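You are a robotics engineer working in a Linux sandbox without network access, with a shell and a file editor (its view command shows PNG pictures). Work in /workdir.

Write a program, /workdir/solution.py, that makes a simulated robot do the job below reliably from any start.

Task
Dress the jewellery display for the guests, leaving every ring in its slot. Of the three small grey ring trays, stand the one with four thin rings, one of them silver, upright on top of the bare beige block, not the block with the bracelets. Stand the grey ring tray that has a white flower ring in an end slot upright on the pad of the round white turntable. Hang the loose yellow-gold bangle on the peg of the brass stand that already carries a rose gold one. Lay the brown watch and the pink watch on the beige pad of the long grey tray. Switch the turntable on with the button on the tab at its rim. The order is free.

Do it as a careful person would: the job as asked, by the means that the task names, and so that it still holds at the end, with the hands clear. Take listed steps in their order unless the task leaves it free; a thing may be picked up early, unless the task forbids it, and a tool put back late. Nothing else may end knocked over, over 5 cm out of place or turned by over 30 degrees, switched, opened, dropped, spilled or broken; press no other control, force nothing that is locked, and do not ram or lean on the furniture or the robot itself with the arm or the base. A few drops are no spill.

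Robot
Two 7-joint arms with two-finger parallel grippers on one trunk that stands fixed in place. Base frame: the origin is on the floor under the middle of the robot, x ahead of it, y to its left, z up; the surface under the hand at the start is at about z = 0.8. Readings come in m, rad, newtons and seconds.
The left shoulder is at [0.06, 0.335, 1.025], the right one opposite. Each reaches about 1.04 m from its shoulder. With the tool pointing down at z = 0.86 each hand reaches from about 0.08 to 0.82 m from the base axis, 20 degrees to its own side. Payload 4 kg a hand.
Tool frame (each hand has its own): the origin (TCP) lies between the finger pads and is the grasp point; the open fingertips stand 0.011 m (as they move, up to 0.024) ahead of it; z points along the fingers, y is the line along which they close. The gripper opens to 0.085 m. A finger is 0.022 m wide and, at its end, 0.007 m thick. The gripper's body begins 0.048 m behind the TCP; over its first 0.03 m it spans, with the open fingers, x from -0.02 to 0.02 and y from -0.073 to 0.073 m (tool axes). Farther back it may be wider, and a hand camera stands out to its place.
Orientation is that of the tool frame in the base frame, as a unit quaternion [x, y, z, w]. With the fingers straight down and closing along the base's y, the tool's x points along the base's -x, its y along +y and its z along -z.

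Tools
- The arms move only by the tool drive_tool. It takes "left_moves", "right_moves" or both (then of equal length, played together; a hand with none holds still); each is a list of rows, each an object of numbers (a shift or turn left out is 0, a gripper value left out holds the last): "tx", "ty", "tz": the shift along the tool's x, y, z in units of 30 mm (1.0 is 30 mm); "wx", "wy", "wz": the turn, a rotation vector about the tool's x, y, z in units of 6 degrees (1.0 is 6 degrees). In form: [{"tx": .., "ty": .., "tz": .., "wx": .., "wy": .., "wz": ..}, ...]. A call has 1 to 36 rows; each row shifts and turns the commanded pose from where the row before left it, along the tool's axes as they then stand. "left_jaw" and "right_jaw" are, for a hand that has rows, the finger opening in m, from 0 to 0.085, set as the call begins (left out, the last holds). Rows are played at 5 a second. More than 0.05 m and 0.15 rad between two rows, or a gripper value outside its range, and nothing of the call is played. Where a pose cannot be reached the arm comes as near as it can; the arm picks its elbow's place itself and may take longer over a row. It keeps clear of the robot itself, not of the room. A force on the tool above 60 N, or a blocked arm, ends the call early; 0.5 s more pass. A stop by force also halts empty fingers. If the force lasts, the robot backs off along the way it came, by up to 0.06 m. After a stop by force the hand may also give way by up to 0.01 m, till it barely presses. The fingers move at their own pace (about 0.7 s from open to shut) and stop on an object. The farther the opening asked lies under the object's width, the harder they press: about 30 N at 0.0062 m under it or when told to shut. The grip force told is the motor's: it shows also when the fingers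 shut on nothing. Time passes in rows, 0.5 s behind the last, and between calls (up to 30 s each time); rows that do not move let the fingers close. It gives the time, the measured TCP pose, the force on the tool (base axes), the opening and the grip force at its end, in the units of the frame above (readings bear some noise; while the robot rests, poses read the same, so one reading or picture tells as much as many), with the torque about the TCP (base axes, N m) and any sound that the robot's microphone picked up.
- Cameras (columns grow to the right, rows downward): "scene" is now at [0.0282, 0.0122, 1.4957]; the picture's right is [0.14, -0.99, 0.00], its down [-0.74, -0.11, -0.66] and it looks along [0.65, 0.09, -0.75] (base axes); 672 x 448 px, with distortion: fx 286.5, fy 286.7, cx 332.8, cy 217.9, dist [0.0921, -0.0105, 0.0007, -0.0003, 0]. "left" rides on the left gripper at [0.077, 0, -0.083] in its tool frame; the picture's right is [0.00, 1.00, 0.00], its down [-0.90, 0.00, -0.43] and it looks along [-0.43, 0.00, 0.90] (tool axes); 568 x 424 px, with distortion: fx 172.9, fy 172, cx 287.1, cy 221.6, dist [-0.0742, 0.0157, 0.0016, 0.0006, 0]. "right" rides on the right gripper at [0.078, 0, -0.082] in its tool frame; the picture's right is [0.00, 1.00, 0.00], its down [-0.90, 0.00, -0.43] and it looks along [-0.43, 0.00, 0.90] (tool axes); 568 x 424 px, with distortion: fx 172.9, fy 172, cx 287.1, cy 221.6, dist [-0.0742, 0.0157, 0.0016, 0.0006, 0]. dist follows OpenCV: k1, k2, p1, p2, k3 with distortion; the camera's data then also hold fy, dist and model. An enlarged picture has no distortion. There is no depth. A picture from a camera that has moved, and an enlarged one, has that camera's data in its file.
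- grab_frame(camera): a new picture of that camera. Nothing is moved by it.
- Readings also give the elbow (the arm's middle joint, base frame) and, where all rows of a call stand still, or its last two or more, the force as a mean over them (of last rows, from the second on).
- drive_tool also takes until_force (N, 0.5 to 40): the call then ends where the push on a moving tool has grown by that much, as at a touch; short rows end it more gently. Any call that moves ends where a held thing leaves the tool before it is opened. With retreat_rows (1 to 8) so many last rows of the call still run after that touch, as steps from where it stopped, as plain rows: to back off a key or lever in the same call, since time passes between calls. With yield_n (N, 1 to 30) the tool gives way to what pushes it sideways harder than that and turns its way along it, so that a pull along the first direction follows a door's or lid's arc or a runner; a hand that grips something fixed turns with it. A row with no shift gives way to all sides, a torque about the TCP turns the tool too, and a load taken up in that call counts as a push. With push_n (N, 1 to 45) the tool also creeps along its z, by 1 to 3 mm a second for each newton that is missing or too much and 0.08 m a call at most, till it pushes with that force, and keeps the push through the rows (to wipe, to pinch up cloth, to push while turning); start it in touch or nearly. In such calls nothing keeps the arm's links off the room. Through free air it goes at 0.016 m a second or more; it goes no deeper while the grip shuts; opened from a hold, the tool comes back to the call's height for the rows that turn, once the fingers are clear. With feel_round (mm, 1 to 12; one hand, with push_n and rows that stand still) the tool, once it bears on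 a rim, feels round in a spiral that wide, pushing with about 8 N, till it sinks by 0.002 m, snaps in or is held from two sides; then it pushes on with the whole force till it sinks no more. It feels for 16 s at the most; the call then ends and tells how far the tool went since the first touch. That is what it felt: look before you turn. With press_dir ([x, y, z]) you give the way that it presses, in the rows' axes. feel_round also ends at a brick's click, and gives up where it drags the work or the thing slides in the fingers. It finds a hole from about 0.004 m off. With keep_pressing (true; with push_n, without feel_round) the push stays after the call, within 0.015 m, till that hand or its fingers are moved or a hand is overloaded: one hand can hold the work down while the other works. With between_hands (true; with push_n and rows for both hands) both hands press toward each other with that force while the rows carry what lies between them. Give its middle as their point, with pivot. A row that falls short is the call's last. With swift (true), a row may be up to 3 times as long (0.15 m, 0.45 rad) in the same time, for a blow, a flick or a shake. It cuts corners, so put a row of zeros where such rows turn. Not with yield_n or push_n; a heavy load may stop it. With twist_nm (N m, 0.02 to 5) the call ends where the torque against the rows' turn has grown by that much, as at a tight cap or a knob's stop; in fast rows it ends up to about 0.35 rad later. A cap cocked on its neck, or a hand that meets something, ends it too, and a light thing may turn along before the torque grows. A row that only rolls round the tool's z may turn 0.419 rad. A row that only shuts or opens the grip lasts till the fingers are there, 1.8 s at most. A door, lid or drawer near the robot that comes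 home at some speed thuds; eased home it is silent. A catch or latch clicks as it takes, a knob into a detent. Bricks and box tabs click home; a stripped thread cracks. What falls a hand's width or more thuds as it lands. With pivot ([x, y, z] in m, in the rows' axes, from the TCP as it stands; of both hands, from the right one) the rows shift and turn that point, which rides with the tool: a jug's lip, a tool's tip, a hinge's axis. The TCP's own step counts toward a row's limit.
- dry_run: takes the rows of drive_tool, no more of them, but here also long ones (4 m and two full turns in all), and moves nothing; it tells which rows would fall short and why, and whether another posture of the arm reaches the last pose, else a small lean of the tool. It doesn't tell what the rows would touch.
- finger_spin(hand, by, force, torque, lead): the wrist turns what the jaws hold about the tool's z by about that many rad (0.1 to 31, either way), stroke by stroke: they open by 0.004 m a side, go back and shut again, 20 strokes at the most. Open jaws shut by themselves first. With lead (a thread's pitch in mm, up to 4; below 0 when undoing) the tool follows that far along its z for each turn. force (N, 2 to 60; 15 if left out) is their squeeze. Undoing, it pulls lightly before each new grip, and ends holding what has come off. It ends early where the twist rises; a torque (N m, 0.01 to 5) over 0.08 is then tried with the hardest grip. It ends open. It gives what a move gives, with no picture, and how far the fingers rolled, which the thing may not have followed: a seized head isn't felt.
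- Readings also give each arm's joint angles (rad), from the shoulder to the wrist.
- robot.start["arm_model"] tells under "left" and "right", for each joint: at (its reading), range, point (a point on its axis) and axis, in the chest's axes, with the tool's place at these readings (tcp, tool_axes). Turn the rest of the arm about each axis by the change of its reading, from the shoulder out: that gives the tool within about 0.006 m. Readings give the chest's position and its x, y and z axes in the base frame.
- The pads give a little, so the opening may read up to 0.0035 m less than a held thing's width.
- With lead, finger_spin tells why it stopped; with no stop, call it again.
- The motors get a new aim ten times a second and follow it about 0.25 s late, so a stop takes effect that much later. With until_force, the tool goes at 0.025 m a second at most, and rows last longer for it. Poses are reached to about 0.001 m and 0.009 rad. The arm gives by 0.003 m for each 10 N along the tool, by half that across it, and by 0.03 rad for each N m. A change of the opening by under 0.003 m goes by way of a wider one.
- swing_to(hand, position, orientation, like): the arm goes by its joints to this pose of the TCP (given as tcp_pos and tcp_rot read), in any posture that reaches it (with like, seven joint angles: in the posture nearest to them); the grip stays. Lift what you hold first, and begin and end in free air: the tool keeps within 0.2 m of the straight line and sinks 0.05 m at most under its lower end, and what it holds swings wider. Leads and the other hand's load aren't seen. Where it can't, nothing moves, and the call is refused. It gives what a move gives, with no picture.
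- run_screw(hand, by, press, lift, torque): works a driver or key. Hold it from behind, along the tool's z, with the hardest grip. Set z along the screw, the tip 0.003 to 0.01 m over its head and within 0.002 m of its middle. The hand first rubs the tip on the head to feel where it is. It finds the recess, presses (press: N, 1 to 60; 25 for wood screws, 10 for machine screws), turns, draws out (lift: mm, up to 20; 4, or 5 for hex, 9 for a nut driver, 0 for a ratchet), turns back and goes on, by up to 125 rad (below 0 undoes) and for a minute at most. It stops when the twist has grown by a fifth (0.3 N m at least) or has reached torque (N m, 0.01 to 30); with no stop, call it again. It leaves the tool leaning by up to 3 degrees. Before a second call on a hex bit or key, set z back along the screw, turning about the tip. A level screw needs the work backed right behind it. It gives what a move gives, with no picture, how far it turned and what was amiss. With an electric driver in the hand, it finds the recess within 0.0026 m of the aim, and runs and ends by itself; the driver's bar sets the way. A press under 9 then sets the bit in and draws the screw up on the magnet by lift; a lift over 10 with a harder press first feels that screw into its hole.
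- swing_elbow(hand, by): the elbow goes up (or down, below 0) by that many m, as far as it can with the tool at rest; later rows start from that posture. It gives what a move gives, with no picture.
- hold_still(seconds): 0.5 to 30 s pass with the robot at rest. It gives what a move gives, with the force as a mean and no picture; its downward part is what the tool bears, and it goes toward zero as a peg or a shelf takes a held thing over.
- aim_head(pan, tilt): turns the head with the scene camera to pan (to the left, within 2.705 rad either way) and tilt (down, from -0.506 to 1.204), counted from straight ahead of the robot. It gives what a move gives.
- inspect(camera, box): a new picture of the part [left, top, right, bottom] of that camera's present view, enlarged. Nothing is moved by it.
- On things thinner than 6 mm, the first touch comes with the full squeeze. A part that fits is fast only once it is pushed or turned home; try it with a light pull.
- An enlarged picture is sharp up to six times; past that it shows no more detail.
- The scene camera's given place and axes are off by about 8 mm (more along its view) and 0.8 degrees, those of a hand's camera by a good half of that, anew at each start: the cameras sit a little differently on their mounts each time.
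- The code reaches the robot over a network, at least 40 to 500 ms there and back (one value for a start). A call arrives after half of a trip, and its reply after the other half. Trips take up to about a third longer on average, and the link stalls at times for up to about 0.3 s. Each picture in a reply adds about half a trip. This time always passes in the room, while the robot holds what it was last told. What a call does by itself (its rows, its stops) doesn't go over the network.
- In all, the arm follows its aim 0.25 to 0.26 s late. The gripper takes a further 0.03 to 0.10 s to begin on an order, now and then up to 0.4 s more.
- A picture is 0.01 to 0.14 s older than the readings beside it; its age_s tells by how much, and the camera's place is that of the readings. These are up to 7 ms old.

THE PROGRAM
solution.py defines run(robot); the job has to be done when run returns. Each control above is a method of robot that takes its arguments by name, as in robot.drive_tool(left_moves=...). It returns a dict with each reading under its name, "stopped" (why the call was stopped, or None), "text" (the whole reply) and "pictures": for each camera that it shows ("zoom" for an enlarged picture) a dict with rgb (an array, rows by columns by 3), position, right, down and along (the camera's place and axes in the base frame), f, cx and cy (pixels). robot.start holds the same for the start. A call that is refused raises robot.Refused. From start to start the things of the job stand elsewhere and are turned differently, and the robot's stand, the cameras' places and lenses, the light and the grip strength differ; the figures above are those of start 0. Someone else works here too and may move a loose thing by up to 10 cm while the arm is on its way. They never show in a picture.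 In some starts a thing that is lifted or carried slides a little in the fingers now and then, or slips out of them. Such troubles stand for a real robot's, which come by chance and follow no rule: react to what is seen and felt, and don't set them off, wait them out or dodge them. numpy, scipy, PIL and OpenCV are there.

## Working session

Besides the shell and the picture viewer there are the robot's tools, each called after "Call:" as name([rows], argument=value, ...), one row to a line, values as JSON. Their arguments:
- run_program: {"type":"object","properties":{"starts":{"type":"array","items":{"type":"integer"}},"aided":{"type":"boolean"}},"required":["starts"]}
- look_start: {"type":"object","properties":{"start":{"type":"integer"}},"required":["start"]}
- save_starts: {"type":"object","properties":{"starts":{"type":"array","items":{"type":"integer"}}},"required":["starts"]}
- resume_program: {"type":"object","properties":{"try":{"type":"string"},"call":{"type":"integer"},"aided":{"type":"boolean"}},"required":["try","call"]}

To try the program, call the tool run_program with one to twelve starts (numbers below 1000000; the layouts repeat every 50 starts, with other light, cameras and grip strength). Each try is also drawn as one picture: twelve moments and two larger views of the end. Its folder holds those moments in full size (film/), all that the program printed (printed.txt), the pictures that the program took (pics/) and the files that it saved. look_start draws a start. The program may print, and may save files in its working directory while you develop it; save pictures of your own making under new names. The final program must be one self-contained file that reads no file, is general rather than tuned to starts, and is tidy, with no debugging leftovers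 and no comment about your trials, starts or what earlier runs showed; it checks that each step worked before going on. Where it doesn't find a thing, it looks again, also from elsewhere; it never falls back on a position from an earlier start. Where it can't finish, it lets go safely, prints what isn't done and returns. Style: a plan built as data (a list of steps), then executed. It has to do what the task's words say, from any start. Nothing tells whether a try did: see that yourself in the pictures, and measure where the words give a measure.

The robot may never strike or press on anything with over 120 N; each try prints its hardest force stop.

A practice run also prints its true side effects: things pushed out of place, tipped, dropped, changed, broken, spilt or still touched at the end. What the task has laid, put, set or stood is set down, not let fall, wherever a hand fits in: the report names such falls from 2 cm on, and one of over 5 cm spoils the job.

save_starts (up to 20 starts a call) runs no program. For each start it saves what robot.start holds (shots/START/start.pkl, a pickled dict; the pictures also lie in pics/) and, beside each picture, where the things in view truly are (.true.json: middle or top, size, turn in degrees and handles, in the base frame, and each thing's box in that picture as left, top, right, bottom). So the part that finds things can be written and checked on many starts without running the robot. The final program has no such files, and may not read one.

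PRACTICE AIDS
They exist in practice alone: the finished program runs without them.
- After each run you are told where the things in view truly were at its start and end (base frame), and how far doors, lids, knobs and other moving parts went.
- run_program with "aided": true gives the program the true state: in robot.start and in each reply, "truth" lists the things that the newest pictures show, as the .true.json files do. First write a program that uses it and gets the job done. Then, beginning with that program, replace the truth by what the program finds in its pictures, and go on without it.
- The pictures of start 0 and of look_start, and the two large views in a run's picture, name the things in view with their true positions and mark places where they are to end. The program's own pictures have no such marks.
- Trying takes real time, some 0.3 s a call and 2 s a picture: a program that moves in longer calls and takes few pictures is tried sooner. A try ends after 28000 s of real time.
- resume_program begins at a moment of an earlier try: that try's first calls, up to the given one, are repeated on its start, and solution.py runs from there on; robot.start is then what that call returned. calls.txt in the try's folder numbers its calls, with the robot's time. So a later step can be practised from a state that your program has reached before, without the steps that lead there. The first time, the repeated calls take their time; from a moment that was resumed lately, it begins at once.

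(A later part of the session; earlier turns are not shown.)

```bash
cd /workdir && cat src/d_arm.py src/e_plan.py
```

```text
# ---------------------------------------------------------------------------------- the arms

class Arm:
    """One arm with its gripper: what it reads and holds, what it can reach, and its moves."""

    ELBOW_OUT = math.radians(35)

    def __init__(self, robot, readings, hand):
        self.robot, self.readings, self.hand, self.side = robot, readings, hand, SIDE[hand]
        self.load = None
        model = robot.start["arm_model"][hand]
        joints = np.array(model["point"])
        self.shoulder = robot.start["chest position"] + joints[1] @ np.array(robot.start["chest axes"])
        self.upper_arm, self.forearm, self.wrist = np.linalg.norm(
            [joints[3] - joints[1], joints[5] - joints[3], model["tcp"] - joints[5]], axis=1)

    @property
    def tool(self):
        return posed(self.read("tcp_pos"), Rotation.from_quat(self.read("tcp_rot")))

    @property
    def gap(self):
        return self.read("finger_gap")

    def read(self, name):
        return self.readings[f"{self.hand}_{name}"]

    def posture(self, tools):
        """With the elbow up and a little out: the stretch, the wrist's bend and the wrist's roll."""
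        fingers = tools[..., :3, 2]
        reach = tools[..., :3, 3] - self.wrist * fingers - self.shoulder
        stretch = np.linalg.norm(reach, axis=-1, keepdims=True)
        ahead = reach / stretch
        left = unit(np.cross([0, 0, 1], ahead))
        bulge = math.cos(self.ELBOW_OUT) * np.cross(ahead, left) + self.side * math.sin(self.ELBOW_OUT) * left
        along = (stretch ** 2 + self.upper_arm ** 2 - self.forearm ** 2) / (2 * stretch)
        elbow = along * ahead + np.sqrt(np.maximum(self.upper_arm ** 2 - along ** 2, 0)) * bulge
        forearm = unit(reach - elbow)
        hinge = np.cross(forearm, fingers)
        roll = np.arctan2((hinge * tools[..., :3, 0]).sum(-1), -(hinge * tools[..., :3, 1]).sum(-1))
        return stretch[..., 0], np.arccos(np.clip((forearm * fingers).sum(-1), -1, 1)), -self.side * roll

    def reaches(self, tools, reserve=1.0):
        stretch, bend, roll = self.posture(tools)
        return ((0.26 + 0.01 * reserve < stretch) & (stretch < self.upper_arm + self.forearm - 0.004 - 0.005 * reserve)
                & (0.3 + 0.05 * reserve < bend) & (bend < 2.02 - 0.04 * reserve) & (np.abs(roll) < 3.0 - 0.05 * reserve))

    def can_follow(self, path):
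        """Whether every pose is in reach and the wrist's roll stays off its stop between them."""
        return bool(self.reaches(path, 0).all() and (np.abs(np.diff(self.posture(path)[2])) < 1).all())

    def awkwardness(self, tools):
        """A cost for tool poses that lean, tilt their closing line or strain the arm."""
        stretch, bend, roll = self.posture(tools)
        lean = np.degrees(np.arccos(np.clip(-tools[..., 2, 2], -1, 1)))
        return (0.5 * lean + 2 * np.maximum(lean - 45, 0) + 40 * np.abs(tools[..., 2, 1])
                + 600 * np.maximum(stretch - 0.68, 0) + 40 * np.maximum(np.abs(roll) - 2.2, 0)
                + 80 * np.maximum(0.7 - bend, 0) + 40 * stretch + 300 * np.maximum(-self.side * tools[..., 1, 3] - 0.1, 0))

    def rows(self, path):
        steps = inverse(np.concatenate([[self.tool], path[:-1]])) @ path
        numbers = np.hstack([steps[:, :3, 3] / 0.03, Rotation.from_matrix(steps[:, :3, :3]).as_rotvec(degrees=True) / 6])
        return [dict(zip(("tx", "ty", "tz", "wx", "wy", "wz"), row)) for row in numbers.tolist()]

    def rehearse(self, path):
        """Whether the robot itself finds the path in reach from where the tool is."""
        few = path[np.unique(np.linspace(0, len(path) - 1, 36).round().astype(int))]
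        try:
            return "fall short" not in self.robot.dry_run(**{f"{self.hand}_moves": self.rows(few)})["text"]
        except self.robot.Refused:
            return False

    def drive(self, rows, gap=None, **options):
        if gap is not None:
            options[f"{self.hand}_jaw"] = float(np.clip(gap, 0, OPEN))
        reply = self.robot.drive_tool(**{f"{self.hand}_moves": rows}, **options)
        self.readings.update(reply)
        return not reply["stopped"]

    def follow(self, path, **options):
        """Moves along the path; False if something stopped the arm."""
        rows = self.rows(np.asarray(path))
        size = math.ceil(len(rows) / math.ceil(len(rows) / 36))
        return all(self.drive(rows[i:i + size], **options) for i in range(0, len(rows), size))

    def move(self, goal, step=0.02, **options):
        return self.follow(line(self.tool, goal, step, 0.1), **options)

    def feel_to(self, goal, step=0.004, force=3.0):
        """Moves slowly; False if it touched something on the way."""
        return self.move(goal, step, until_force=force)

    def settle(self, goal):
        """Creeps to a pose close by and takes out what error is left; False if it touched something."""
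        free = self.feel_to(goal, 0.0012, 2.0)
        if free and apart(self.tool, goal) > 0.0009:
            free = self.feel_to(goal, 0.0007, 2.0)
        return free

    def escape(self, goal):
        """Goes by the joints to a high pose, when no straight route leads there."""
        self.move(shifted(z=max(0.0, 1.03 - self.tool[2, 3])) @ self.tool)
        self.readings.update(self.robot.swing_to(hand=self.hand, position=goal[:3, 3].tolist(),
                                                 orientation=Rotation.from_matrix(goal[:3, :3]).as_quat().tolist()))

    def set_gap(self, gap):
        if abs(gap - self.gap) > 0.002:
            self.drive([{"tx": 0.0}] * 4, gap)


# ---------------------------------------------------------------- grips and ways to put down

Grip = namedtuple("Grip", "cost tool width opening")
Way = namedtuple("Way", "cost poses")
Load = namedtuple("Load", "thing grip origin")


def pinch(width, height, bite, yaw, lean, tilt=0.0, along=0.0):
    """The tool's pose in a thing's frame for a grip across it, with the lowest fingertip corner at this height.

    The tool leans about its closing line (camera up if positive) and tilts that line. The grip
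    point is where the fingertips' edge has risen by the bite, or else the middle of that edge.
    """
    tool = turned("z", yaw) @ turned("x", tilt) @ DOWN @ turned("y", lean)
    tip = fingertip(width)
    offset = max(0.0, 0.011 - bite / (abs(math.sin(math.radians(lean))) + 1e-9))
    point = carried(tool, np.array([[-math.copysign(offset, lean), 0, tip]]))[0]
    corners = np.array([[x, y, tip] for x in (-0.011, 0.011) for y in (-width / 2 - 0.012, width / 2 + 0.012)])
    return shifted(along - point[0], -point[1], height - carried(tool, corners)[:, 2].min()) @ tool


def tray_grips():
    for flip, lean, tilt, along, room in itertools.product(
            (0, 180), range(-30, 41, 10), (0, 5, -5, 10, -10), (0, 0.013, -0.013, 0.026, -0.026), (0.016, 0.008)):
        cost = abs(lean - 2) + 15 * abs(tilt) + 1200 * abs(along) + 2500 * (0.016 - room)
        yield Grip(cost, pinch(0.045, 0.004, 0.008, flip, lean, tilt, along), 0.045, 0.045 + room)


def watch_grips():
    for flip, skew, lean, room in itertools.product((0, 180), range(-24, 25, 12), range(-30, 41, 10), (0.016, 0.008)):
        cost = abs(lean - 2) + abs(skew) + 2500 * (0.016 - room)
        yield Grip(cost, pinch(0.04, 0.0017, 0.002, flip + skew, lean), 0.04, 0.04 + room)


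def bangle_grips():
    for quarter, skew, lean in itertools.product(range(4), (0, 12, -12), (50, 40, 30, 20, 0)):
        width, cost = 2 * BANGLE_RADII[1 - quarter % 2], abs(lean - 42) + 2 * abs(skew) + 15 * (quarter % 2)
        yield Grip(cost, pinch(width, 0.0008, 0.0015, 90 * quarter + skew, lean), width, width + 0.012)


def button_touches():
    """The shut fingers on the turntable's button, best with their thin side toward its rim."""
    for yaw, lean in itertools.product(range(0, 360, 30), range(-30, 41, 10)):
        tool = pinch(0.0, BUTTON[2] + 0.001, 0.0004, yaw, lean, along=BUTTON[0] + 0.003)
        yield Grip(abs(lean) + 20 * abs(math.cos(math.radians(yaw))), tool, 0.0, 0.0)


@functools.lru_cache(None)
def grips_for(kind):
    return list({"ring tray": tray_grips, "watch": watch_grips, "gold bangle": bangle_grips,
                 "turntable": button_touches}[kind]())


def from_above(cost, pose):
    return Way(cost, np.array([shifted(z=0.018) @ pose, shifted(z=0.008) @ pose, pose]))


def ways_to_stand(target, place):
    """Upright in the middle of the target's top."""
    return [from_above(0, place @ shifted(z=TOP[target] + 0.0005) @ turned("z", yaw)) for yaw in range(0, 360, 45)]


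def ways_to_lay(target, place):
    """Lengthwise in one of two lanes of the pad, the far one first; rolled a little if the reach needs it."""
    far = math.copysign(1, place[0, 1])
    lanes = ((0.029, 0), (0.022, 20), (-0.031, 400), (-0.036, 420))
    return [from_above(cost + 7 * abs(roll),
                       place @ shifted(0, far * lane, TOP[target] + 0.001 + 0.031 * math.sin(math.radians(abs(roll))))
                       @ turned("x", roll) @ turned("z", flip))
            for (lane, cost), roll, flip in itertools.product(lanes, range(-24, 25, 4), (0, 180))]


@functools.lru_cache(None)
def ways_onto_peg():
    """In the stand's frame: before the peg's tip, along the peg, upright, and down until the bangle nearly hangs.

    It is best threaded while it still slants, since a bangle that falls on its edge rolls away.
    """
    ways = []
    slants = [(-42, last) for last in range(-40, 31, 10)] + [(both, both) for both in range(-30, 41, 10)]
    for side, swing, slant, roll in itertools.product((0, 180), (0, 15, -15), slants, np.arange(0, 360, 22.5)):
        first, last = (turned("z", side + swing) @ turned("y", 90 + angle) @ turned("z", roll) @ shifted(z=-BANGLE_HEIGHT / 2)
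                       for angle in slant)
        threaded, hung = carried(np.array([first, last]), skin_of("gold bangle"))
        crest = hung[(np.abs(hung[:, 1]) < PEG_RADIUS + 0.001) & (hung[:, 2] > 0)]
        x = max(0.025 - crest[:, 0].mean() / 2, ROSE_BANGLE + 0.011 - threaded[:, 0].min())
        sag = crest[:, 2].min() - PEG_RADIUS - 0.002
        for short in (0, 0.005, 0.01) if x + crest[:, 0].mean() < PEG_TIP - 0.024 else ():
            stops = ((PEG_TIP + 0.02 - threaded[:, 0].min(), 0, first), (x, 0, first), (x, 0, last), (x, sag - short, last))
            ways.append(Way(1.5 * abs(slant[1]) + 4 * min(slant[0] + 42, 40) + 1.5 * abs(swing) + 6000 * short,
                            np.array([shifted(along, 0, PEG_HEIGHT - down) @ ring for along, down, ring in stops])))
    return ways


def ways_to_hang(target, place):
    return [Way(way.cost, place @ way.poses) for way in ways_onto_peg()]


WAYS = {"stand": ways_to_stand, "lay": ways_to_lay, "hang": ways_to_hang}


def backed_off(tools):
    """Where the tool waits before a grip and goes after letting go."""
    return shifted(z=0.015) @ tools @ shifted(z=-0.035)


def skin_with(gap, load, thinning=1):
    """Points on the hand and its load, in the tool frame."""
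    skin = hand_skin(round(gap, 3))[::thinning]
    return np.concatenate([carried(inverse(load.grip.tool), skin_of(load.thing)), skin]) if load else skin


# ------------------------------------------------------------------------ routes and choices

class Relief:
    """How high the things stand over each spot of the table, with a margin round them, for a skin that passes."""

    CELL, CORNER, SHAPE = 0.005, (-0.1, -1.0), (280, 400)

    def __init__(self, points, margin, skin):
        heights = np.zeros(self.SHAPE, np.float32)
        np.maximum.at(heights, self.cells(points), points[:, 2] + 0.013)
        self.heights = cv2.dilate(heights, disc(round(margin / self.CELL)).astype(np.uint8))
        self.skin = skin.astype(np.float32)

    def cells(self, points):
        return tuple(((points[..., axis] - self.CORNER[axis]) / self.CELL).astype(np.int32).clip(0, self.SHAPE[axis] - 1)
                     for axis in (0, 1))

    def rise(self, tools):
        """How far each pose has to rise for the skin to clear the things, and how high the skin's lowest point is."""
        points = carried(tools.astype(np.float32), self.skin)
        return (self.heights[self.cells(points)] - points[..., 2]).max(-1), points[..., 2].min(-1)


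class Lattice:
    """Poses between two ends, by x, y and yaw of the load (or the hand), which is level but near the ends."""

    SPACING, SLOPE = np.array([0.02, 0.02, math.pi / 12]), 2.0

    def __init__(self, arm, ends, gap, load, points):
        self.arm, self.ends, self.frame = arm, ends, load.grip.tool if load else DOWN
        self.wide, self.close = Relief(points, 0.025, skin_with(gap, load, 7)), Relief(points, 0.015, skin_with(gap, load))
        poses = ends @ inverse(self.frame)
        rotations = Rotation.from_matrix(poses[:, :3, :3])
        yaws = 2 * np.arctan2(*rotations.as_quat()[:, 2:].T)
        self.tilts = (Rotation.from_rotvec(np.outer(-yaws, [0, 0, 1])) * rotations).as_rotvec()
        self.end_states = np.column_stack([poses[:, :2, 3], yaws])
        self.end_lows = self.close.rise(ends)[1]
        low, high = poses[:, :2, 3].min(0) - 0.2, poses[:, :2, 3].max(0) + 0.2
        low[0] = np.clip(0.3, low[0], low[0] + 0.2)
        spans = [np.arange(math.floor((a - goal) / 0.02), math.ceil((b - goal) / 0.02) + 1)
                 for a, b, goal in zip(low, high, self.end_states[1])]
        grid = np.stack(np.meshgrid(*spans, np.arange(24), indexing="ij"), -1)
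        self.states = self.end_states[1] + grid.reshape(-1, 3) * self.SPACING
        self.numbers = np.arange(len(self.states)).reshape(grid.shape[:3])

    def from_ends(self, states):
        offsets = states[:, None] - self.end_states
        offsets[..., 2] = wrapped(offsets[..., 2], 2 * math.pi)
        return 0.02 * np.linalg.norm(offsets / self.SPACING, axis=-1)

    def tools(self, states, relief, floor, blend):
        """The lowest clear tool poses for these states, and how far things lift them above the floor."""
        far = self.from_ends(states)
        tilts = (1 - far / np.clip(self.from_ends(self.end_states).max(), 1e-6, blend)).clip(0) @ self.tilts
        tools = posed(states * (1, 1, 0), Rotation.from_rotvec(states * (0, 0, 1)) * Rotation.from_rotvec(tilts)) @ self.frame
        rise, lowest = relief.rise(tools)
        least = np.minimum(TABLE + floor, (self.end_lows + self.SLOPE * far).min(1)).clip(self.end_lows.min()) - lowest
        tools[:, 2, 3] += np.maximum(rise, least)
        return tools, (rise - least).clip(0)

    def cheapest(self, floor, blend):
        """The states of the shortest chain between the ends that is in reach and seldom has to rise, or None."""
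        tools, lifts = self.tools(self.states, self.wide, floor, blend)
        first, last = self.from_ends(self.states).argmin(0)
        roll, usable = self.arm.posture(tools)[2], self.arm.reaches(tools)
        usable[[first, last]] = True
        costs = 1 + lifts / 0.012 + self.arm.awkwardness(tools) / 100 + 20 * (0.33 - self.states[:, 0]).clip(0)
        padded = np.pad(np.pad(self.numbers, ((1, 1), (1, 1), (0, 0)), "edge"), ((0, 0), (0, 0), (1, 1)), "wrap")
        links = []
        for move in list(itertools.product((-1, 0, 1), repeat=3))[:13]:
            a, b = self.numbers.ravel(), np.roll(padded, move, (0, 1, 2))[1:-1, 1:-1, 1:-1].ravel()
            good = usable[a] & usable[b] & (np.abs(roll[a] - roll[b]) < 1)
            links.append((np.linalg.norm(move) * (costs[a] + costs[b])[good], a[good], b[good]))
        weights, a, b = map(np.concatenate, zip(*links))
        totals, onward = dijkstra(sparse.csr_matrix((weights, (a, b)), (len(costs),) * 2), False, last, True)
        if np.isinf(totals[first]):
            return None
        chain = [first]
        while chain[-1] != last:
            chain.append(onward[chain[-1]])
        return np.array([self.end_states[0], *self.states[chain[1:-1]], self.end_states[1]])

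    def path(self, floor, blend):
        """Fine tool poses from end to end: straight up, over the things by ramps, and straight down. Or None."""
        states = self.cheapest(floor, blend)
        if states is None:
            return None
        tools = self.tools(states, self.close, floor, blend)[0]
        tools[[0, -1], :3, :3], tools[[0, -1], :2, 3] = self.ends[:, :3, :3], self.ends[:, :2, 3]
        tools = through(tools, 0.005, 0.03)
        heights = tools[:, 2, 3] + self.close.rise(tools)[0].clip(0)
        heights[[0, -1]] = np.maximum(heights[[0, -1]], self.ends[:, 2, 3])
        run = np.cumsum([0, *np.linalg.norm(np.diff(tools[:, :2, 3], axis=0), axis=1) + 0.0005])
        tools[:, 2, 3] = (heights - self.SLOPE * np.abs(run[:, None] - run)).max(1)
        return through(np.array([self.ends[0], *tools, self.ends[1]]), 0.006)


class Planner:
    """Finds grips, ways and routes that are in reach and clear of the things where they were last seen."""

    def __init__(self, places):
        self.places = places
        self.clutter = np.empty((0, 3))
        self.attempt = 0

    def hand_fits(self, tools, gap, without=(), slack=0.0):
        """Whether the hand has room in these poses; by the slack it may be nearer to what lies under it."""
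        skin = hand_skin(round(gap, 3))
        points = carried(tools, skin)
        return (points[..., 2].min() > TABLE - 0.0005 and points[..., skin[:, 2] < -0.045, 2].min() > TABLE + 0.03
                and clearance(points + (0, 0, slack), self.places, without) > 0.004)

    def grip_fits(self, thing, grip):
        tool = self.places[thing] @ grip.tool
        without = [thing] if grip.width else []
        return self.hand_fits(through([backed_off(tool), tool]), grip.opening, without, 0.004)

    def way_fits(self, step, arm, grip, way):
        tools, slack = way.poses @ grip.tool, 0.0 if step.action == "hang" else 0.004
        if not self.hand_fits(tools[-1], grip.width + 0.007, [step.thing], slack):
            return False
        coming, leaving = through(tools), through([tools[-1], backed_off(tools[-1])])
        return (arm.can_follow(coming) and self.hand_fits(coming, grip.width, [step.thing], slack)
                and arm.can_follow(leaving) and self.hand_fits(leaving, grip.width + 0.007, [step.thing], slack))

    def route(self, arm, start, goal, gap, load=None):
        """Tool poses from start to goal, or None. A load stays low and goes round things; an empty hand goes over them."""
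        skin, without, ends = skin_with(gap, load), [load.thing] if load else [], np.array([start, goal])

        def room(tools):
            return clearance(carried(tools, skin), self.places, without)

        if room(goal) < 0.003:
            return None
        direct = line(start, goal, 0.015, 0.1)
        if len(direct) < 8 and arm.can_follow(direct) and room(direct) > min(0.008, room(ends) - 0.001):
            return direct
        points = [carried(place, skin_of(name)) for name, place in self.places.items() if name not in without]
        lattice = Lattice(arm, ends, gap, load, np.concatenate([self.clutter, *points]))
        floors = [0.03 if "tray" in load.thing else 0.016] if load else [0.175, 0.1, 0.05]
        for floor, blend in itertools.product(floors, (0.08, 0.2, 1.0) if load else (1.0, 0.15)):
            path = lattice.path(floor, blend)
            if path is not None and arm.can_follow(path) and room(path) > min(0.002, room(start) - 0.001):
                return paced(path, 0.025 if load else 0.04)
        return None

    def whims(self, count):
        """Costs that grow with each attempt at a step, so that what failed is not chosen again and again."""
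        return np.random.default_rng(self.attempt).uniform(0, 12 * self.attempt, count)

    def grip_costs(self, arm, thing, grips):
        tools = self.places[thing] @ np.array([grip.tool for grip in grips])
        usable = arm.reaches(tools) & arm.reaches(backed_off(tools))
        return np.where(usable, arm.awkwardness(tools) + [grip.cost for grip in grips] + self.whims(len(grips)), np.inf)

    def choose_touch(self, thing, arms):
        """The easiest arm and touch for the thing's button."""
        touches = grips_for(thing)
        costs = np.array([self.grip_costs(arm, thing, touches) for arm in arms])
        for a, t in cheapest_first(costs):
            if self.grip_fits(thing, touches[t]):
                return arms[a], touches[t]
        raise Trouble(f"the button of the {thing} is out of reach")

    def choose(self, step, arms):
        """The easiest arm, grip and way for the step; an arm with a load keeps its grip."""
        load = arms[0].load
        grips = [load.grip] if load else grips_for(kind_of(step.thing))
        ways = WAYS[step.action](step.target, self.places[step.target])
        held = np.array([grip.tool for grip in grips])
        picks = arms[0].tool[None] if load else self.places[step.thing] @ held
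        puts = np.array([way.poses[[0, -1]] for way in ways]) @ held[:, None, None]
        costs = np.array([np.where(arm.reaches(puts).all(-1), arm.awkwardness(puts).mean(-1), np.inf)
                          + 8 * np.abs(arm.posture(picks)[2][:, None] - arm.posture(puts[:, :, 0])[2])
                          + (0 if load else self.grip_costs(arm, step.thing, grips)[:, None]) for arm in arms])
        costs += self.whims(len(ways)) + [way.cost for way in ways]

        @functools.lru_cache(None)
        def grip_fits(g):
            return bool(load) or self.grip_fits(step.thing, grips[g])

        @functools.lru_cache(None)
        def has_room(w):
            return clearance(carried(ways[w].poses, skin_of(step.thing)), self.places, [step.thing, step.target]) > 0.005

        roomy = ((a, g, w) for a, g, w in cheapest_first(costs) if grip_fits(g) and has_room(w))
        fitting = ((a, g, w) for a, g, w in itertools.islice(roomy, 15000) if self.way_fits(step, arms[a], grips[g], ways[w]))
        for a, g, w in itertools.islice(fitting, 20):
            start = picks[g] if load else shifted(z=0.012) @ picks[g]
            if self.route(arms[a], start, puts[g, w, 0], grips[g].width, Load(step.thing, grips[g], None)) is not None:
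                return arms[a], grips[g], ways[w]
        raise Trouble(f"there is no way in reach to {step.action} the {step.thing}")


def cheapest_first(costs):
    """The indices of an array's finite costs, in rising order."""
    return zip(*np.unravel_index(np.argsort(costs, axis=None)[:np.isfinite(costs).sum()], costs.shape))
```

```bash
cd /workdir && cat src/f_view.py src/g_edges.py
```

```text
# ---------------------------------------------------------------------------------- pictures

def picked(image, pixels):
    """An image's values at pixels given as a list or a grid."""
    grid = np.atleast_3d(pixels.T).T if pixels.ndim < 3 else pixels
    values = cv2.remap(image, grid.astype(np.float32), None, cv2.INTER_LINEAR, borderMode=cv2.BORDER_REPLICATE)
    return values.reshape(*pixels.shape[:-1], -1)


def slopes_of(image, seen):
    """The slopes along the columns and the rows, and the slope below which there is only grain."""
    right, down = (cv2.Scharr(image, -1, *order, scale=1 / 32) for order in ((1, 0), (0, 1)))
    steepness = np.sqrt((right[::3, ::3] ** 2 + down[::3, ::3] ** 2).sum(-1))
    return right, down, 0.004 + 1.5 * float(np.median(steepness[seen[::3, ::3]]))


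class View:
    """A picture and its camera; the mount corrects the camera's pose as it was told."""

    def __init__(self, picture, mount):
        self.rgb = picture["rgb"]
        self.size = np.array(self.rgb.shape[1::-1])
        self.focal = np.array([picture["f"], picture.get("fy", picture["f"])])
        self.centre = np.array([picture["cx"], picture["cy"]])
        self.distortion = picture.get("dist", np.zeros(5))
        axes = np.array([picture["right"], picture["down"], picture["along"]]).T
        self.told = posed(picture["position"], Rotation.from_matrix(axes))
        self.mount = mount

    @property
    def pose(self):
        return self.told @ self.mount

    def pixels(self, points, pose=None):
        """Where points appear; far outside the picture if they lie behind or beside the camera."""
        local = carried(inverse(self.pose if pose is None else pose), points)
        depth = np.maximum(local[..., 2], 1e-3)
        x, y = np.clip(local[..., 0] / depth, -3, 3), np.clip(local[..., 1] / depth, -3, 3)
        k1, k2, p1, p2, k3 = self.distortion
        square = np.minimum(x * x + y * y, 5.0)
        radial = 1 + square * (k1 + square * (k2 + square * k3))
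        bent = np.stack([x * radial + 2 * p1 * x * y + p2 * (square + 2 * x * x),
                         y * radial + 2 * p2 * x * y + p1 * (square + 2 * y * y)], -1)
        return np.where(local[..., 2:] > 1e-3, bent * self.focal + self.centre, -1e4)

    def covers(self, pixels, border=2):
        return ((pixels >= border) & (pixels <= self.size - 1 - border)).all(-1)

    def tones(self):
        """Brightness, red against green and blue against green, as logarithms: light only shifts them."""
        mix = np.array([[0.3, 0.5, 0.2], [2, -2, 0], [0, -2, 2]], np.float32)
        return cv2.GaussianBlur(np.log(self.rgb + np.float32(16)) @ mix.T, (0, 0), 0.8)

    def slopes(self):
        return slopes_of(self.tones, self.rgb.any(-1))

    def sample(self, points):
        return picked(self.tones, self.pixels(points))


def stitched(pictures):
    """One picture from enlarged pictures that a camera took from one pose."""
    focal = float(np.median([picture["f"] for picture in pictures]))
    corners = np.concatenate([(np.array([(0, 0), picture["rgb"].shape[1::-1]]) - (picture["cx"], picture["cy"]))
                              * focal / picture["f"] for picture in pictures])
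    centre, size = -corners.min(0), np.ptp(corners, axis=0).astype(int).tolist()
    total, weight = 0, 1e-6
    for picture in pictures:
        scale = focal / picture["f"]
        warp = np.column_stack([scale * np.eye(2), centre - scale * np.array([picture["cx"], picture["cy"]])])
        inside = ndimage.distance_transform_cdt(np.pad(np.ones(picture["rgb"].shape[:2]), 1))[1:-1, 1:-1] - 1
        share = cv2.warpAffine(np.minimum(inside, 20).astype(np.float32), warp, size)[..., None]
        total = total + share * cv2.warpAffine(picture["rgb"], warp, size, flags=cv2.INTER_CUBIC, borderMode=cv2.BORDER_REPLICATE)
        weight = weight + share
    return dict(pictures[0], rgb=np.rint(total / weight).astype(np.uint8), f=focal, cx=centre[0], cy=centre[1])


def unhidden(eye, points, screens, margin=0.0015):
    """Which points no screen hides from the eye; a screen is a pose and the solids in its frame."""
    free = np.ones(len(points), bool)
    for pose, solids in screens:
        local_eye, local = carried(inverse(pose), eye[None])[0], carried(inverse(pose), points)
        for solid in solids:
            free &= ~solid.hides(local_eye, local, margin)
    return free


class Cameras:
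    """Takes pictures, and knows what a hand's camera would see from a pose."""

    def __init__(self, robot, arms):
        self.robot, self.arms = robot, {arm.hand: arm for arm in arms}
        self.mounts = {name: np.eye(4) for name in robot.start["pictures"]}
        self.wide = {name: View(picture, np.eye(4)) for name, picture in robot.start["pictures"].items()}
        self.on_tool = {arm.hand: inverse(arm.tool) @ self.wide[arm.hand].told for arm in arms}

    def pose(self, camera, tool=None):
        if camera == "scene":
            return self.wide[camera].told @ self.mounts[camera]
        return (self.arms[camera].tool if tool is None else tool) @ self.on_tool[camera] @ self.mounts[camera]

    def take(self, camera):
        self.wide[camera] = View(self.robot.grab_frame(camera=camera)["pictures"][camera], self.mounts[camera])
        return self.wide[camera]

    def enlarged(self, camera, points):
        """An enlarged picture that holds the points, as far as the camera's view does."""
        wide = self.wide[camera]
        pixels = np.clip(wide.pixels(points, self.pose(camera)), 0, wide.size)
        half = wide.size / 2 * np.clip((np.ptp(pixels, axis=0) / wide.size).max(), 1 / 6, 0.9)
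        middle = np.clip((pixels.min(0) + pixels.max(0)) / 2, half, wide.size - half)
        box = [int(edge) for edge in (*(middle - half), *(middle + half))]
        return self.robot.inspect(camera=camera, box=box)["pictures"]["zoom"]

    def zoom(self, camera, points):
        return View(self.enlarged(camera, points), self.mounts[camera])

    def panorama(self):
        """The head camera's view of the whole table, enlarged piece by piece."""
        tiles = itertools.product(((0.17, 0.6), (0.58, 1.15)), ((0.64, 0.17), (0.23, -0.23), (-0.17, -0.64)))
        pictures = [self.enlarged("scene", np.array(list(itertools.product(x, y, [TABLE])))) for x, y in tiles]
        return View(stitched(pictures), self.mounts["scene"])

    def in_sight(self, camera, tool, points, screens):
        pose = self.pose(camera, tool)
        wide = self.wide[camera]
        return wide.covers(wide.pixels(points, pose), 30) & unhidden(pose[:3, 3], points, screens)


# ------------------------------------------------------------- edge models and their fitting

def edge(corners, facing=(0, 0, 0), radius=0.0, spacing=0.004):
    """Points along a line of corners. A row holds a point, the line's direction, the way that
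    must face the camera (zero: any) and, for a round rod, how far to the side its outline lies."""
    corners = np.array(corners, float)
    rows = []
    for a, b in zip(corners, corners[1:]):
        count = max(1, round(np.linalg.norm(b - a) / spacing))
        rows += [[*(a + (b - a) * (i + 0.5) / count), *unit(b - a), *facing, side]
                 for i in range(count) for side in {radius, -radius}]
    return np.array(rows)


def rectangle(length, width, z, x=0.0, spacing=0.004):
    signs = ((1, 1), (-1, 1), (-1, -1), (1, -1), (1, 1))
    return edge([(x + a * length / 2, b * width / 2, z) for a, b in signs], spacing=spacing)


def loop(radii, z, radius=0.0, side=False):
    """An oval; with side, it is the foot of a wall that hides its far half."""
    corners = oval(np.broadcast_to(radii, 2), z, round(np.mean(radii) * 1500))
    rows = edge([*corners, corners[0]], radius=radius, spacing=1)
    rows[:, 6:8] = side * unit(rows[:, :2])
    return rows


def walls(length, width, top, spacing=0.006):
    """The feet and the upright edges of a box's four walls."""
    corners = np.array([(1, 1), (-1, 1), (-1, -1), (1, -1), (1, 1)]) * (length / 2, width / 2)
    return np.concatenate([edge([(*a, top), (*a, 0), (*b, 0), (*b, top)], (*unit(a + b), 0), spacing=spacing)
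                           for a, b in zip(corners, corners[1:])])


Model = namedtuple("Model", "outline edges period turns")


def model(outline, rest=(), period=180, turns=(0,)):
    """The level outline is searched for at every yaw up to its period; all edges are then fitted,
    beginning from each of the further turns."""
    return Model(np.concatenate(outline), np.concatenate([*outline, *rest]), period, turns)


def box_model(length, width, top, period=180):
    return model([rectangle(length, width, top)], [walls(length, width, top)], period)


SLOTS = np.array([-1.5, -0.5, 0.5, 1.5]) * 0.0213
ALL_ROUND = range(0, 360, 15)
MODELS = {
    "ring tray": model([rectangle(0.098, 0.045, 0.021)] + [rectangle(0.0108, 0.025, 0.021, x) for x in SLOTS],
                       [walls(0.098, 0.045, 0.021)]),
    "watch": model([loop(0.0196, 0.008), loop(0.0168, 0.0104)]
                   + [edge([(end * 0.022, side * 0.0096, 0.006), (end * 0.1, side * 0.0083, 0.003)])
                      for end in (1, -1) for side in (1, -1)]),
    "gold bangle": model([loop((0.031, 0.026), 0.003, 0.0015)]),
    "bare block": box_model(0.075, 0.075, 0.052, 90),
    "bracelet block": model([rectangle(0.1, 0.097, 0.052)]
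                            + [edge([(-0.048, y, 0.053), (0.048, y, 0.053)], radius=0.0016, spacing=0.008) for y in (0.019, -0.019)],
                            [walls(0.1, 0.097, 0.052)]),
    "plinth": box_model(0.13, 0.092, 0.015),
    "long tray": model([rectangle(0.246, 0.116, 0.031, spacing=0.008)]
                       + [edge([(end * 0.122, 0.061, 0.033), (end * 0.14, 0.061, 0.033), (end * 0.14, -0.061, 0.033),
                                (end * 0.122, -0.061, 0.033)], spacing=0.008) for end in (1, -1)],
                       [walls(0.28, 0.122, 0.033, 0.012)]),
    "turntable": model([loop(0.0667, 0.033), loop(0.0622, 0.034)],
                       [loop(0.0665, 0.002, side=True),
                        edge(oval((0.0078, 0.0078), 0, 20) + BUTTON, (1, 0, 1)),
                        edge([(x, y, 0.015) for x, y in ((0.07, 0.015), (0.091, 0.015), (0.091, -0.015), (0.07, -0.015))],
                             (1, 0, 1), spacing=0.002)],
                       1, ALL_ROUND),
    "brass stand": model([loop(0.05, 0.008)],
                         [loop(0.05, 0.0, side=True), edge([(POST, 0, 0.012), (POST, 0, 0.15)], radius=0.005, spacing=0.006),
                          edge([(POST + 0.006, 0, PEG_HEIGHT), (PEG_TIP, 0, PEG_HEIGHT)], radius=PEG_RADIUS)],
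                         1, ALL_ROUND),
}


def in_picture(view, pose, edges, screens):
    """The edge points that the view shows: in the thing's frame, as pixels, and their normals in the picture."""
    eye = carried(inverse(pose), view.pose[None, :3, 3])[0]
    edges = edges[(edges[:, 6:9] * unit(eye - edges[:, :3])).sum(1) >= 0]
    points = edges[:, :3] + unit(np.cross(edges[:, 3:6], edges[:, :3] - eye)) * edges[:, 9:]
    pixels = view.pixels(carried(pose, points))
    ahead = unit(view.pixels(carried(pose, points + 0.0005 * edges[:, 3:6])) - pixels)
    seen = view.covers(pixels, 3) & unhidden(view.pose[:3, 3], carried(pose, points), screens)
    return points[seen], pixels[seen], ahead[seen] @ [[0, 1], [-1, 0]]


def edginess(view, pixels, normals, reach):
    """Along each normal, in half pixels: from 0 to 1, how clearly an edge crosses it there."""
    grid = pixels[:, None] + normals[:, None] * np.arange(-2 * reach, 2 * reach + 1)[:, None] / 2
    right, down, grain = view.slopes
    right, down = picked(right, grid), picked(down, grid)
    x, y = normals.T.astype(np.float32)[..., None, None]
    across, along = np.linalg.norm(right * x + down * y, axis=-1), np.linalg.norm(right * y - down * x, axis=-1)
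    peak = ndimage.maximum_filter1d(across, 7) + 1e-6
    return np.maximum(across - along, 0) / (peak + grain) * (across / peak) ** 2


def twisted(twist):
    return posed(twist[:3], Rotation.from_rotvec(twist[3:]))


def sliding(shift, degrees):
    """The freedoms of a thing that stands on something level."""
    return np.diag([shift, shift, 0, 0, 0, math.radians(degrees)])[[0, 1, 5]]


Fit = namedtuple("Fit", "score count pose")


def fit(views, edges, pose, freedoms, rounds=3):
    """Moves the pose until the edges lie on those of the views, each given with its screens.

    The freedoms are the largest twists to try, in the thing's frame. The score tells by how much
    more the pictures show edges under the model's than beside them.
    """
    notches = np.linspace(-1, 1, round(2200 ** (1 / len(freedoms))) // 2 * 2 + 1, dtype=np.float32)
    trials = np.stack(np.meshgrid(*[notches] * len(freedoms)), -1).reshape(-1, len(freedoms))
    gains = []
    for _ in range(rounds):
        totals, gains = -0.02 * (trials ** 2).sum(1), []
        for view, screens in views:
            points, pixels, normals = in_picture(view, pose, edges, screens)
            if len(points) < 8:
                continue
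            nudged = np.array([pose @ twisted(0.01 * twist) for twist in freedoms])
            rates = (100 * ((view.pixels(carried(nudged, points)) - pixels) * normals).sum(-1)).astype(np.float32)
            reach = int(min(np.abs(rates).sum(0).max(), 90)) + 9
            slack = np.linalg.norm(rates, axis=0).mean() * (notches[1] - notches[0])
            profiles = edginess(view, pixels, normals, reach)
            profiles = ndimage.gaussian_filter1d(ndimage.maximum_filter1d(profiles, 1 + 2 * int(0.7 * slack)), 0.6 + 0.5 * slack)
            columns = np.clip(2 * (trials @ rates + reach) + 0.5, 0, 4 * reach).astype(np.int32)
            values = profiles.ravel()[columns + np.arange(len(points), dtype=np.int32) * profiles.shape[1]]
            totals = totals + values.sum(1)
            gains.append(values - profiles.mean(1))
        if not gains:
            return Fit(0.0, 0, pose)
        best = totals.argmax()
        pose = pose @ twisted(trials[best] @ freedoms)
        freedoms = freedoms * 1.7 * (notches[1] - notches[0])
    gains = np.concatenate([gain[best] for gain in gains])
    return Fit(float(gains.mean()), len(gains), pose)


def level_grid(low, high, z, step):
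    x, y = np.meshgrid(*(np.arange(a, b + step, step) for a, b in zip(low, high)))
    return np.stack([x, y, np.full_like(x, z)], -1)


def search(view, screens, shape, low, high, floor, count=10):
    """The likeliest poses of a thing that stands at this height with its middle between two corners.

    The view is laid flat, and its edges' directions (as doubled angles) are matched with the outline's.
    """
    radius = np.linalg.norm(shape.outline[:, :2], axis=1).max()
    step = max(0.002, radius / 36)
    size = math.ceil(radius / step) + 3
    grid = level_grid(np.subtract(low, size * step), np.add(high, size * step), floor + np.median(shape.outline[:, 2]), step)
    pixels = view.pixels(grid.reshape(-1, 3)).reshape(*grid.shape[:2], 2)
    coarse = grid[::3, ::3]
    free = unhidden(view.pose[:3, 3], coarse.reshape(-1, 3), screens, 0.003).reshape(coarse.shape[:2])
    seen = ndimage.binary_erosion(view.covers(pixels) & free.repeat(3, 0).repeat(3, 1)[:len(grid), :grid.shape[1]])
    if seen.sum() < 100:
        return []
    footprint = np.median(np.linalg.norm(np.diff(pixels, axis=1, append=0), axis=-1)[seen])
    right, down, grain = slopes_of(picked(cv2.GaussianBlur(view.tones, (0, 0), 0.3 * footprint), pixels), seen)
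    field = (((right + 1j * down) ** 2).sum(-1) * seen / ((right ** 2 + down ** 2).sum(-1) + (1.5 * grain) ** 2))
    spectrum = fft.fft2(field.astype(np.complex64), [fft.next_fast_len(length) for length in field.shape])
    best = np.full(np.subtract(seen.shape, 2 * size), -1, np.float32)
    yaws = np.zeros_like(best)
    for yaw in np.linspace(0, shape.period, math.ceil(math.radians(shape.period) * size / 2.5), endpoint=False):
        turn = turned("z", yaw)[:2, :2]
        ways = shape.outline[:, 3:5] @ turn.T
        cells = np.rint((shape.outline[:, :2] @ turn.T + ways @ [[0, 1], [-1, 0]] * shape.outline[:, 9:]) / step).astype(int) + size
        stencil = np.zeros((2 * size + 1, 2 * size + 1), np.complex64)
        np.add.at(stencil, (cells[:, 1], cells[:, 0]), -(ways @ [1, 1j]) ** 2 / len(cells))
        match = fft.ifft2(spectrum * fft.fft2(ndimage.gaussian_filter(stencil, 0.6), spectrum.shape).conj()).real
        match = match[:len(best), :best.shape[1]]
        yaws[match > best] = yaw
        best = np.maximum(best, match)
    rows, columns = np.nonzero((best == ndimage.maximum_filter(best, 9)) & (best > 0.1))
    matches, extent = [], np.abs(shape.outline[:, :2]).max(0)
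    for r, c in sorted(zip(rows, columns), key=lambda cell: -best[cell])[:4 * count]:
        pose = shifted(*grid[r + size, c + size, :2], floor) @ turned("z", yaws[r, c])
        if all((np.abs((inverse(other) @ pose)[:2, 3]) > extent).any() for _, other in matches):
            matches.append((best[r, c], pose))
    return matches[:count]
```

```bash
cd /workdir && cat src/h_eyes.py
```

```text
# ------------------------------------------------------------------------ finding the things

Colour = namedtuple("Colour", "warmth tint spread")
GREY_TRAYS = ("thin ring tray", "flower ring tray", "third ring tray")
COLOURS = {
    "turntable": Colour(0, 0, 0.2),
    "pink watch": Colour(0.53, 0.97, 0.25),
    "brown watch": Colour(0.82, 0.06, 0.25),
    "bare block": Colour(0.3, -0.02, 0.1),
    "brass stand": Colour(0.82, -0.22, 0.25),
    "long tray": Colour(0.67, -0.07, 0.15),
    "gold bangle": Colour(0.97, -0.13, 0.17),
    "green ring tray": Colour(0.06, -0.18, 0.09),
    "pink ring tray": Colour(0.27, 0.22, 0.09),
    **dict.fromkeys(GREY_TRAYS, Colour(0.24, 0.0, 0.09)),
    "bracelet block": Colour(0.36, -0.08, 0.07),
    "plinth": Colour(0.1, 0.05, 0.12),
}
SWATCHES = {
    "turntable": np.concatenate([oval((0.0645, 0.0645), 0.034), oval((0.008, 0.011), 0, 24) + BUTTON]),
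    "watch": np.array(list(itertools.product((-0.08, -0.06, -0.04, 0.04, 0.06, 0.08), (-0.003, 0.003), [0.004]))),
    "bare block": oval((0.033, 0.033), 0.052),
    "brass stand": oval((0.04, 0.04), 0.008),
    "long tray": oval((0.08, 0.008), 0.031),
    "gold bangle": oval((0.031, 0.026), 0.005),
    "ring tray": np.array(list(itertools.product(np.linspace(-0.04, 0.04, 6), (-0.0175, 0.0175), [0.021]))),
    "bracelet block": oval((0.04, 0.04), 0.052),
    "plinth": oval((0.058, 0.04), 0.015),
}
WORKTOP = ((0.17, -0.66), (0.95, 0.62))
PORTABLE = ("watch", "gold bangle", "ring tray")


class Eyes:
    """Finds the things in the pictures and keeps their places."""

    def __init__(self, cameras, places):
        self.cameras, self.places = cameras, places
        self.white = np.zeros(3)

    def others(self, name):
        return [(place, SOLIDS[kind_of(other)]) for other, place in self.places.items() if other != name]

    def miscolour(self, name, view, pose):
        """For points on the thing: how far their colour is from the thing's, in spreads."""
        _, red, blue = (view.sample(carried(pose, SWATCHES[kind_of(name)])) - self.white).T
        warmth, tint, spread = COLOURS[name]
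        return np.hypot((red - blue - warmth) / 2.2, red + blue - tint) / spread

    def rating(self, name, view, screens, score, pose):
        """How likely a search's match is this thing, by outline and colour; it cannot lie within another."""
        outline = MODELS[kind_of(name)].outline
        share = len(in_picture(view, pose, outline, screens)[0]) / len(outline)
        core = carried(pose, skin_of(name) * (0.9, 0.8, 0.6) + (0, 0, 0.003))
        if share < 0.25 or clearance(core, self.places, [name]) < -0.002:
            return 0.0
        return (score / max(share, 0.45) ** 0.7 - 0.04 * np.median(self.miscolour(name, view, pose)) ** 2
                - 3 * max(0.0, np.hypot(*pose[:2, 3]) - 0.95))

    def refined(self, name, views, pose):
        """Fits all of a thing's edges. A round thing's yaw is sought all round, and stays as it was in doubt."""
        shape, known = MODELS[kind_of(name)], self.places.get(name)
        views = [(view, screens + self.others(name)) for view, screens in views]
        starts = [(0.0, pose @ turned("z", turn)) for turn in shape.turns]
        if len(starts) > 1 and known is not None and apart(pose, known) < 0.01:
            starts.append((0.03, pose @ turned("z", heading(known) - heading(pose))))

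        def merit(bonus, start):
            found = fit(views, shape.edges, start, sliding(0.004, 8), 1)
            off = np.minimum(self.miscolour(name, views[0][0], found.pose), 2).mean()
            return found._replace(score=bonus + found.score * found.count / len(shape.edges) / len(views) - 0.15 * off)

        best = max(itertools.starmap(merit, starts), key=lambda found: found.score)
        return fit(views[:1], shape.edges, pose @ turned("z", heading(best.pose) - heading(pose)), sliding(0.004, 5))

    def take_stock(self, views):
        """Finds every thing anew in the first view, and checks it in all. The grey trays are not yet told apart."""
        self.places.clear()
        for kind, names in itertools.groupby(COLOURS, kind_of):
            names, matches = list(names), search(*views[0], MODELS[kind], *WORKTOP, TABLE)
            ratings = np.array([[self.rating(name, *views[0], *match) for match in matches] for name in names]).clip(0)
            for column in np.nonzero(ratings.max(0) > 0.2)[0]:
                ratings[:, column] += fit(views, MODELS[kind].edges, matches[column][1], sliding(0.005, 4), 2).score
            for row, column in zip(*optimize.linear_sum_assignment(-ratings)):
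                if ratings[row, column] > 0.5:
                    self.places[names[row]] = self.refined(names[row], views, matches[column][1]).pose
            if kind == "turntable" and kind in self.places:
                self.white = np.median(views[0][0].sample(carried(self.places[kind], SWATCHES[kind][:48])), 0)

    def calibrate(self, views):
        """Corrects the cameras' mounts until their views, each with its screens, agree on where the things are."""
        mounts, names = self.cameras.mounts, [name for name in self.places if name != "gold bangle"]
        spread = np.array([[0.008, 0.008, 0.014] + [0.013] * 3 if camera == "scene" else
                           [0.004, 0.004, 0.007] + [0.008] * 3 for camera in mounts])
        first = np.array([self.places[name] for name in names])
        middles = np.array([[[0, 0, MODELS[kind_of(name)].outline[:, 2].mean()]] for name in names])
        unknowns = np.zeros(spread.size + 2 * len(names))

        def unpacked(values):
            poses = first.copy()
            poses[:, :2, 3] += 0.01 * values[spread.size:].reshape(-1, 2)
            return dict(zip(mounts, map(twisted, values[:spread.size].reshape(-1, 6) * spread))), poses

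        def errors(values, sightings):
            trial, poses = unpacked(values)
            points = carried(poses, middles)[:, 0]
            misses = np.concatenate([(view.pixels(points[seen], view.told @ trial[camera]) - pixels) * weights
                                     for camera, view, seen, pixels, weights in sightings])
            squares = (misses ** 2).sum(1, keepdims=True) / 2 + 1e-9
            return np.concatenate([(misses * np.sqrt(np.log1p(squares) / squares)).ravel(),
                                   values[:spread.size], 0.01 * values[spread.size:]])

        for span in (0.035, 0.008, 0.004):
            sightings = []
            for camera, view, screens in views:
                edges = [MODELS[kind_of(name)].edges for name in names]
                fits = [fit([(view, screens)], shape, self.places[name], sliding(span, 3)) for name, shape in zip(names, edges)]
                seen = [i for i, found in enumerate(fits) if found.score > 0.1 and found.count > 0.5 * len(edges[i])]
                points = carried(np.array([found.pose for found in fits]), middles)[seen, 0]
                grain = np.linalg.norm(points - view.pose[:3, 3], axis=1, keepdims=True) / view.focal[0]
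                sightings.append((camera, view, seen, view.pixels(points), grain / (0.0004 + 0.25 * grain)))
            unknowns = optimize.least_squares(errors, unknowns, args=(sightings,), max_nfev=60).x
            trial, poses = unpacked(unknowns)
            self.places.update(zip(names, poses))
            for camera, mount in mounts.items():
                mount[:] = trial[camera]

    def clutter(self, view):
        """Points over what else stands on the table: all that is neither a known thing nor part of a wide plain area."""
        grid = level_grid((min(place[0, 3] for place in self.places.values()), -0.75), (1.0, 0.7), TABLE, 0.003)
        tones = picked(cv2.GaussianBlur(view.tones, (0, 0), 1.5), view.pixels(grid))
        seen = picked(view.rgb, view.pixels(grid)).any(-1)
        right, down, grain = slopes_of(tones, seen)
        unknown = unhidden(view.pose[:3, 3], grid.reshape(-1, 3), self.others(None), 0.012).reshape(seen.shape)
        plain = np.sqrt((right ** 2 + down ** 2).sum(-1)) < 1.5 * grain
        areas, _ = ndimage.label(ndimage.binary_opening(plain & seen, disc(1)))
        free = (areas > 0) & (np.bincount(areas.ravel())[areas] > 2000)
        taken = ndimage.binary_opening(~free & seen & unknown, disc(5))
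        return grid[::3, ::3][taken[::3, ::3]] + (0, 0, 0.06)

    def rings(self, name, view, screens):
        """What a view shows of a tray's rings: the white flower in an end slot, and thin rings with a silver one."""
        pose = fit([(view, screens)], MODELS["ring tray"].edges, self.places[name], sliding(0.006, 3)).pose
        grid = level_grid((-0.045, -0.018), (0.045, 0.018), 0.028, 0.0005)
        tray = np.median(view.sample(carried(pose, SWATCHES["ring tray"])), 0)
        light, red, blue = np.moveaxis(view.sample(carried(pose, grid)) - tray, -1, 0)
        along, slots = np.abs(grid[..., 0]), np.abs(grid[..., 1]) < 0.014
        white = ndimage.percentile_filter(light - red + blue, 20, footprint=disc(5))
        silver = np.minimum(blue - red - 0.03, light + 0.1).clip(0)
        gold = (np.hypot(red, blue) - 0.08).clip(0)
        return np.array([4 * white[slots & (along > 0.023) & (along < 0.041)].max(),
                         150 * silver[slots & (along < 0.0213)].mean() - 15 * gold[slots].mean()])

    def name_trays(self, rings):
        """Gives the grey trays their right names, from what was seen of the rings of each."""
        flower = max(rings, key=lambda name: rings[name][0])
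        thin, *third = sorted((name for name in rings if name != flower), key=lambda name: -rings[name][1])
        places = [self.places.pop(name) for name in (thin, flower, *third)]
        self.places.update(zip(GREY_TRAYS, places))

    def resting(self, name, pose, eye):
        """The pose in which a thing that is seen at this one would rest on whatever lies under it."""
        skin, level = skin_of(name), turned("z", heading(pose))
        feet = 0.95 * skin[skin[:, 2] < 1e-4]
        for _ in range(3):
            points, ground = carried(shifted(*pose[:3, 3]) @ level, feet), np.full(len(feet), TABLE)
            for place, solids in self.others(name):
                local = carried(inverse(place), points)
                for solid in solids:
                    if solid.top < 0.06:
                        local[:, 2] = solid.top
                        ground = np.where(solid.distance(local) < 1e-6, np.maximum(ground, place[2, 3] + solid.top), ground)
            plane = np.column_stack([np.ones(len(feet)), feet[:, :2]])
            z, pitch, roll = optimize.linprog([1, 0, 0], -plane, -ground, bounds=[(None, None), (-1, 1), (-1, 1)]).x
            pose = (shifted(*eye + (pose[:3, 3] - eye) * (eye[2] - z) / (eye[2] - pose[2, 3])) @ level
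                    @ turned("y", -math.degrees(math.atan(pitch))) @ turned("x", math.degrees(math.atan(roll))))
        return pose

    def on_peg(self, view, screens):
        """Fits of the gold bangle as it would hang at places along the peg, before the rose gold one."""
        stand, edges = self.places["brass stand"], MODELS["gold bangle"].edges
        freedoms = np.diag([0.004, 0.003, 0.005, 0.35, 0.25, 0])
        for x in np.arange(0.006, PEG_TIP, 0.008):
            pose = hanging(stand, x)
            for chosen in ([0, 1, 2], [2, 3, 4], [0, 1, 2]):
                found = fit([(view, screens)], edges, pose, freedoms[chosen], 2)
                pose = found.pose
            if 0.004 < carried(inverse(stand) @ pose, edges[:, :3])[:, 0].mean() < PEG_TIP:
                yield found

    def candidates(self, name, view, screens, low, high):
        """Fits of the thing between two corners: on the table and, if it can be carried, on other things."""
        portable = kind_of(name) in PORTABLE
        for floor in (0, 0.017, 0.034, 0.052) if portable else (0,):
            for score, pose in search(view, screens, MODELS[kind_of(name)], low, high, TABLE + floor, 6):
                rating = self.rating(name, view, screens, score, pose)
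                if rating > 0.33:
                    rest = self.resting(name, pose, view.pose[:3, 3]) if portable else pose
                    if abs(rest[2, 3] - pose[2, 3]) < 0.016:
                        found = self.refined(name, [(view, screens)], rest)
                        if rating + found.score > 0.6:
                            yield found
        if name == "gold bangle" and "brass stand" in self.places:
            yield from self.on_peg(view, screens)

    def seek(self, name, view, screens, reach=0.13):
        """Looks for a thing where it was and within this reach, and notes its place. False if it is not seen."""
        shape, known = MODELS[kind_of(name)], self.places.get(name)
        low, high = WORKTOP
        fits = []
        if known is not None:
            middle = np.clip(known[:2, 3], low, high)
            low, high = np.maximum(low, middle - reach), np.minimum(high, middle + reach)
            if known[2, 2] > 0.8:
                fits.append((0.04, fit([(view, screens + self.others(name))], shape.edges, known, sliding(0.005, 4))))
        fits += [(0.0, found) for found in self.candidates(name, view, screens, low, high)]
        evidence = [(bonus + (found.score - 0.1) * found.count / len(shape.edges), found.pose) for bonus, found in fits
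                    if found.score > 0.15 and found.count > 0.12 * len(shape.edges)]
        if evidence:
            pose = max(evidence, key=lambda entry: entry[0])[1]
            if known is not None and len(shape.turns) == 1:
                pose = pose @ turned("z", shape.period * round((heading(known) - heading(pose)) / shape.period))
            self.places[name] = pose
        return bool(evidence)

    def spin(self, before, after):
        """How much more the turntable's pad has changed between two views than the table round it."""
        def change(radii):
            points = carried(self.places["turntable"], np.concatenate([oval((r, r), TOP["turntable"], 120) for r in radii]))
            difference = (after.sample(points) - before.sample(points))[after.covers(after.pixels(points)), 0]
            return np.abs(difference - np.median(difference)).mean()

        return change(np.linspace(0.02, 0.055, 8)) / (change(np.linspace(0.085, 0.12, 8)) + 1e-4)
```

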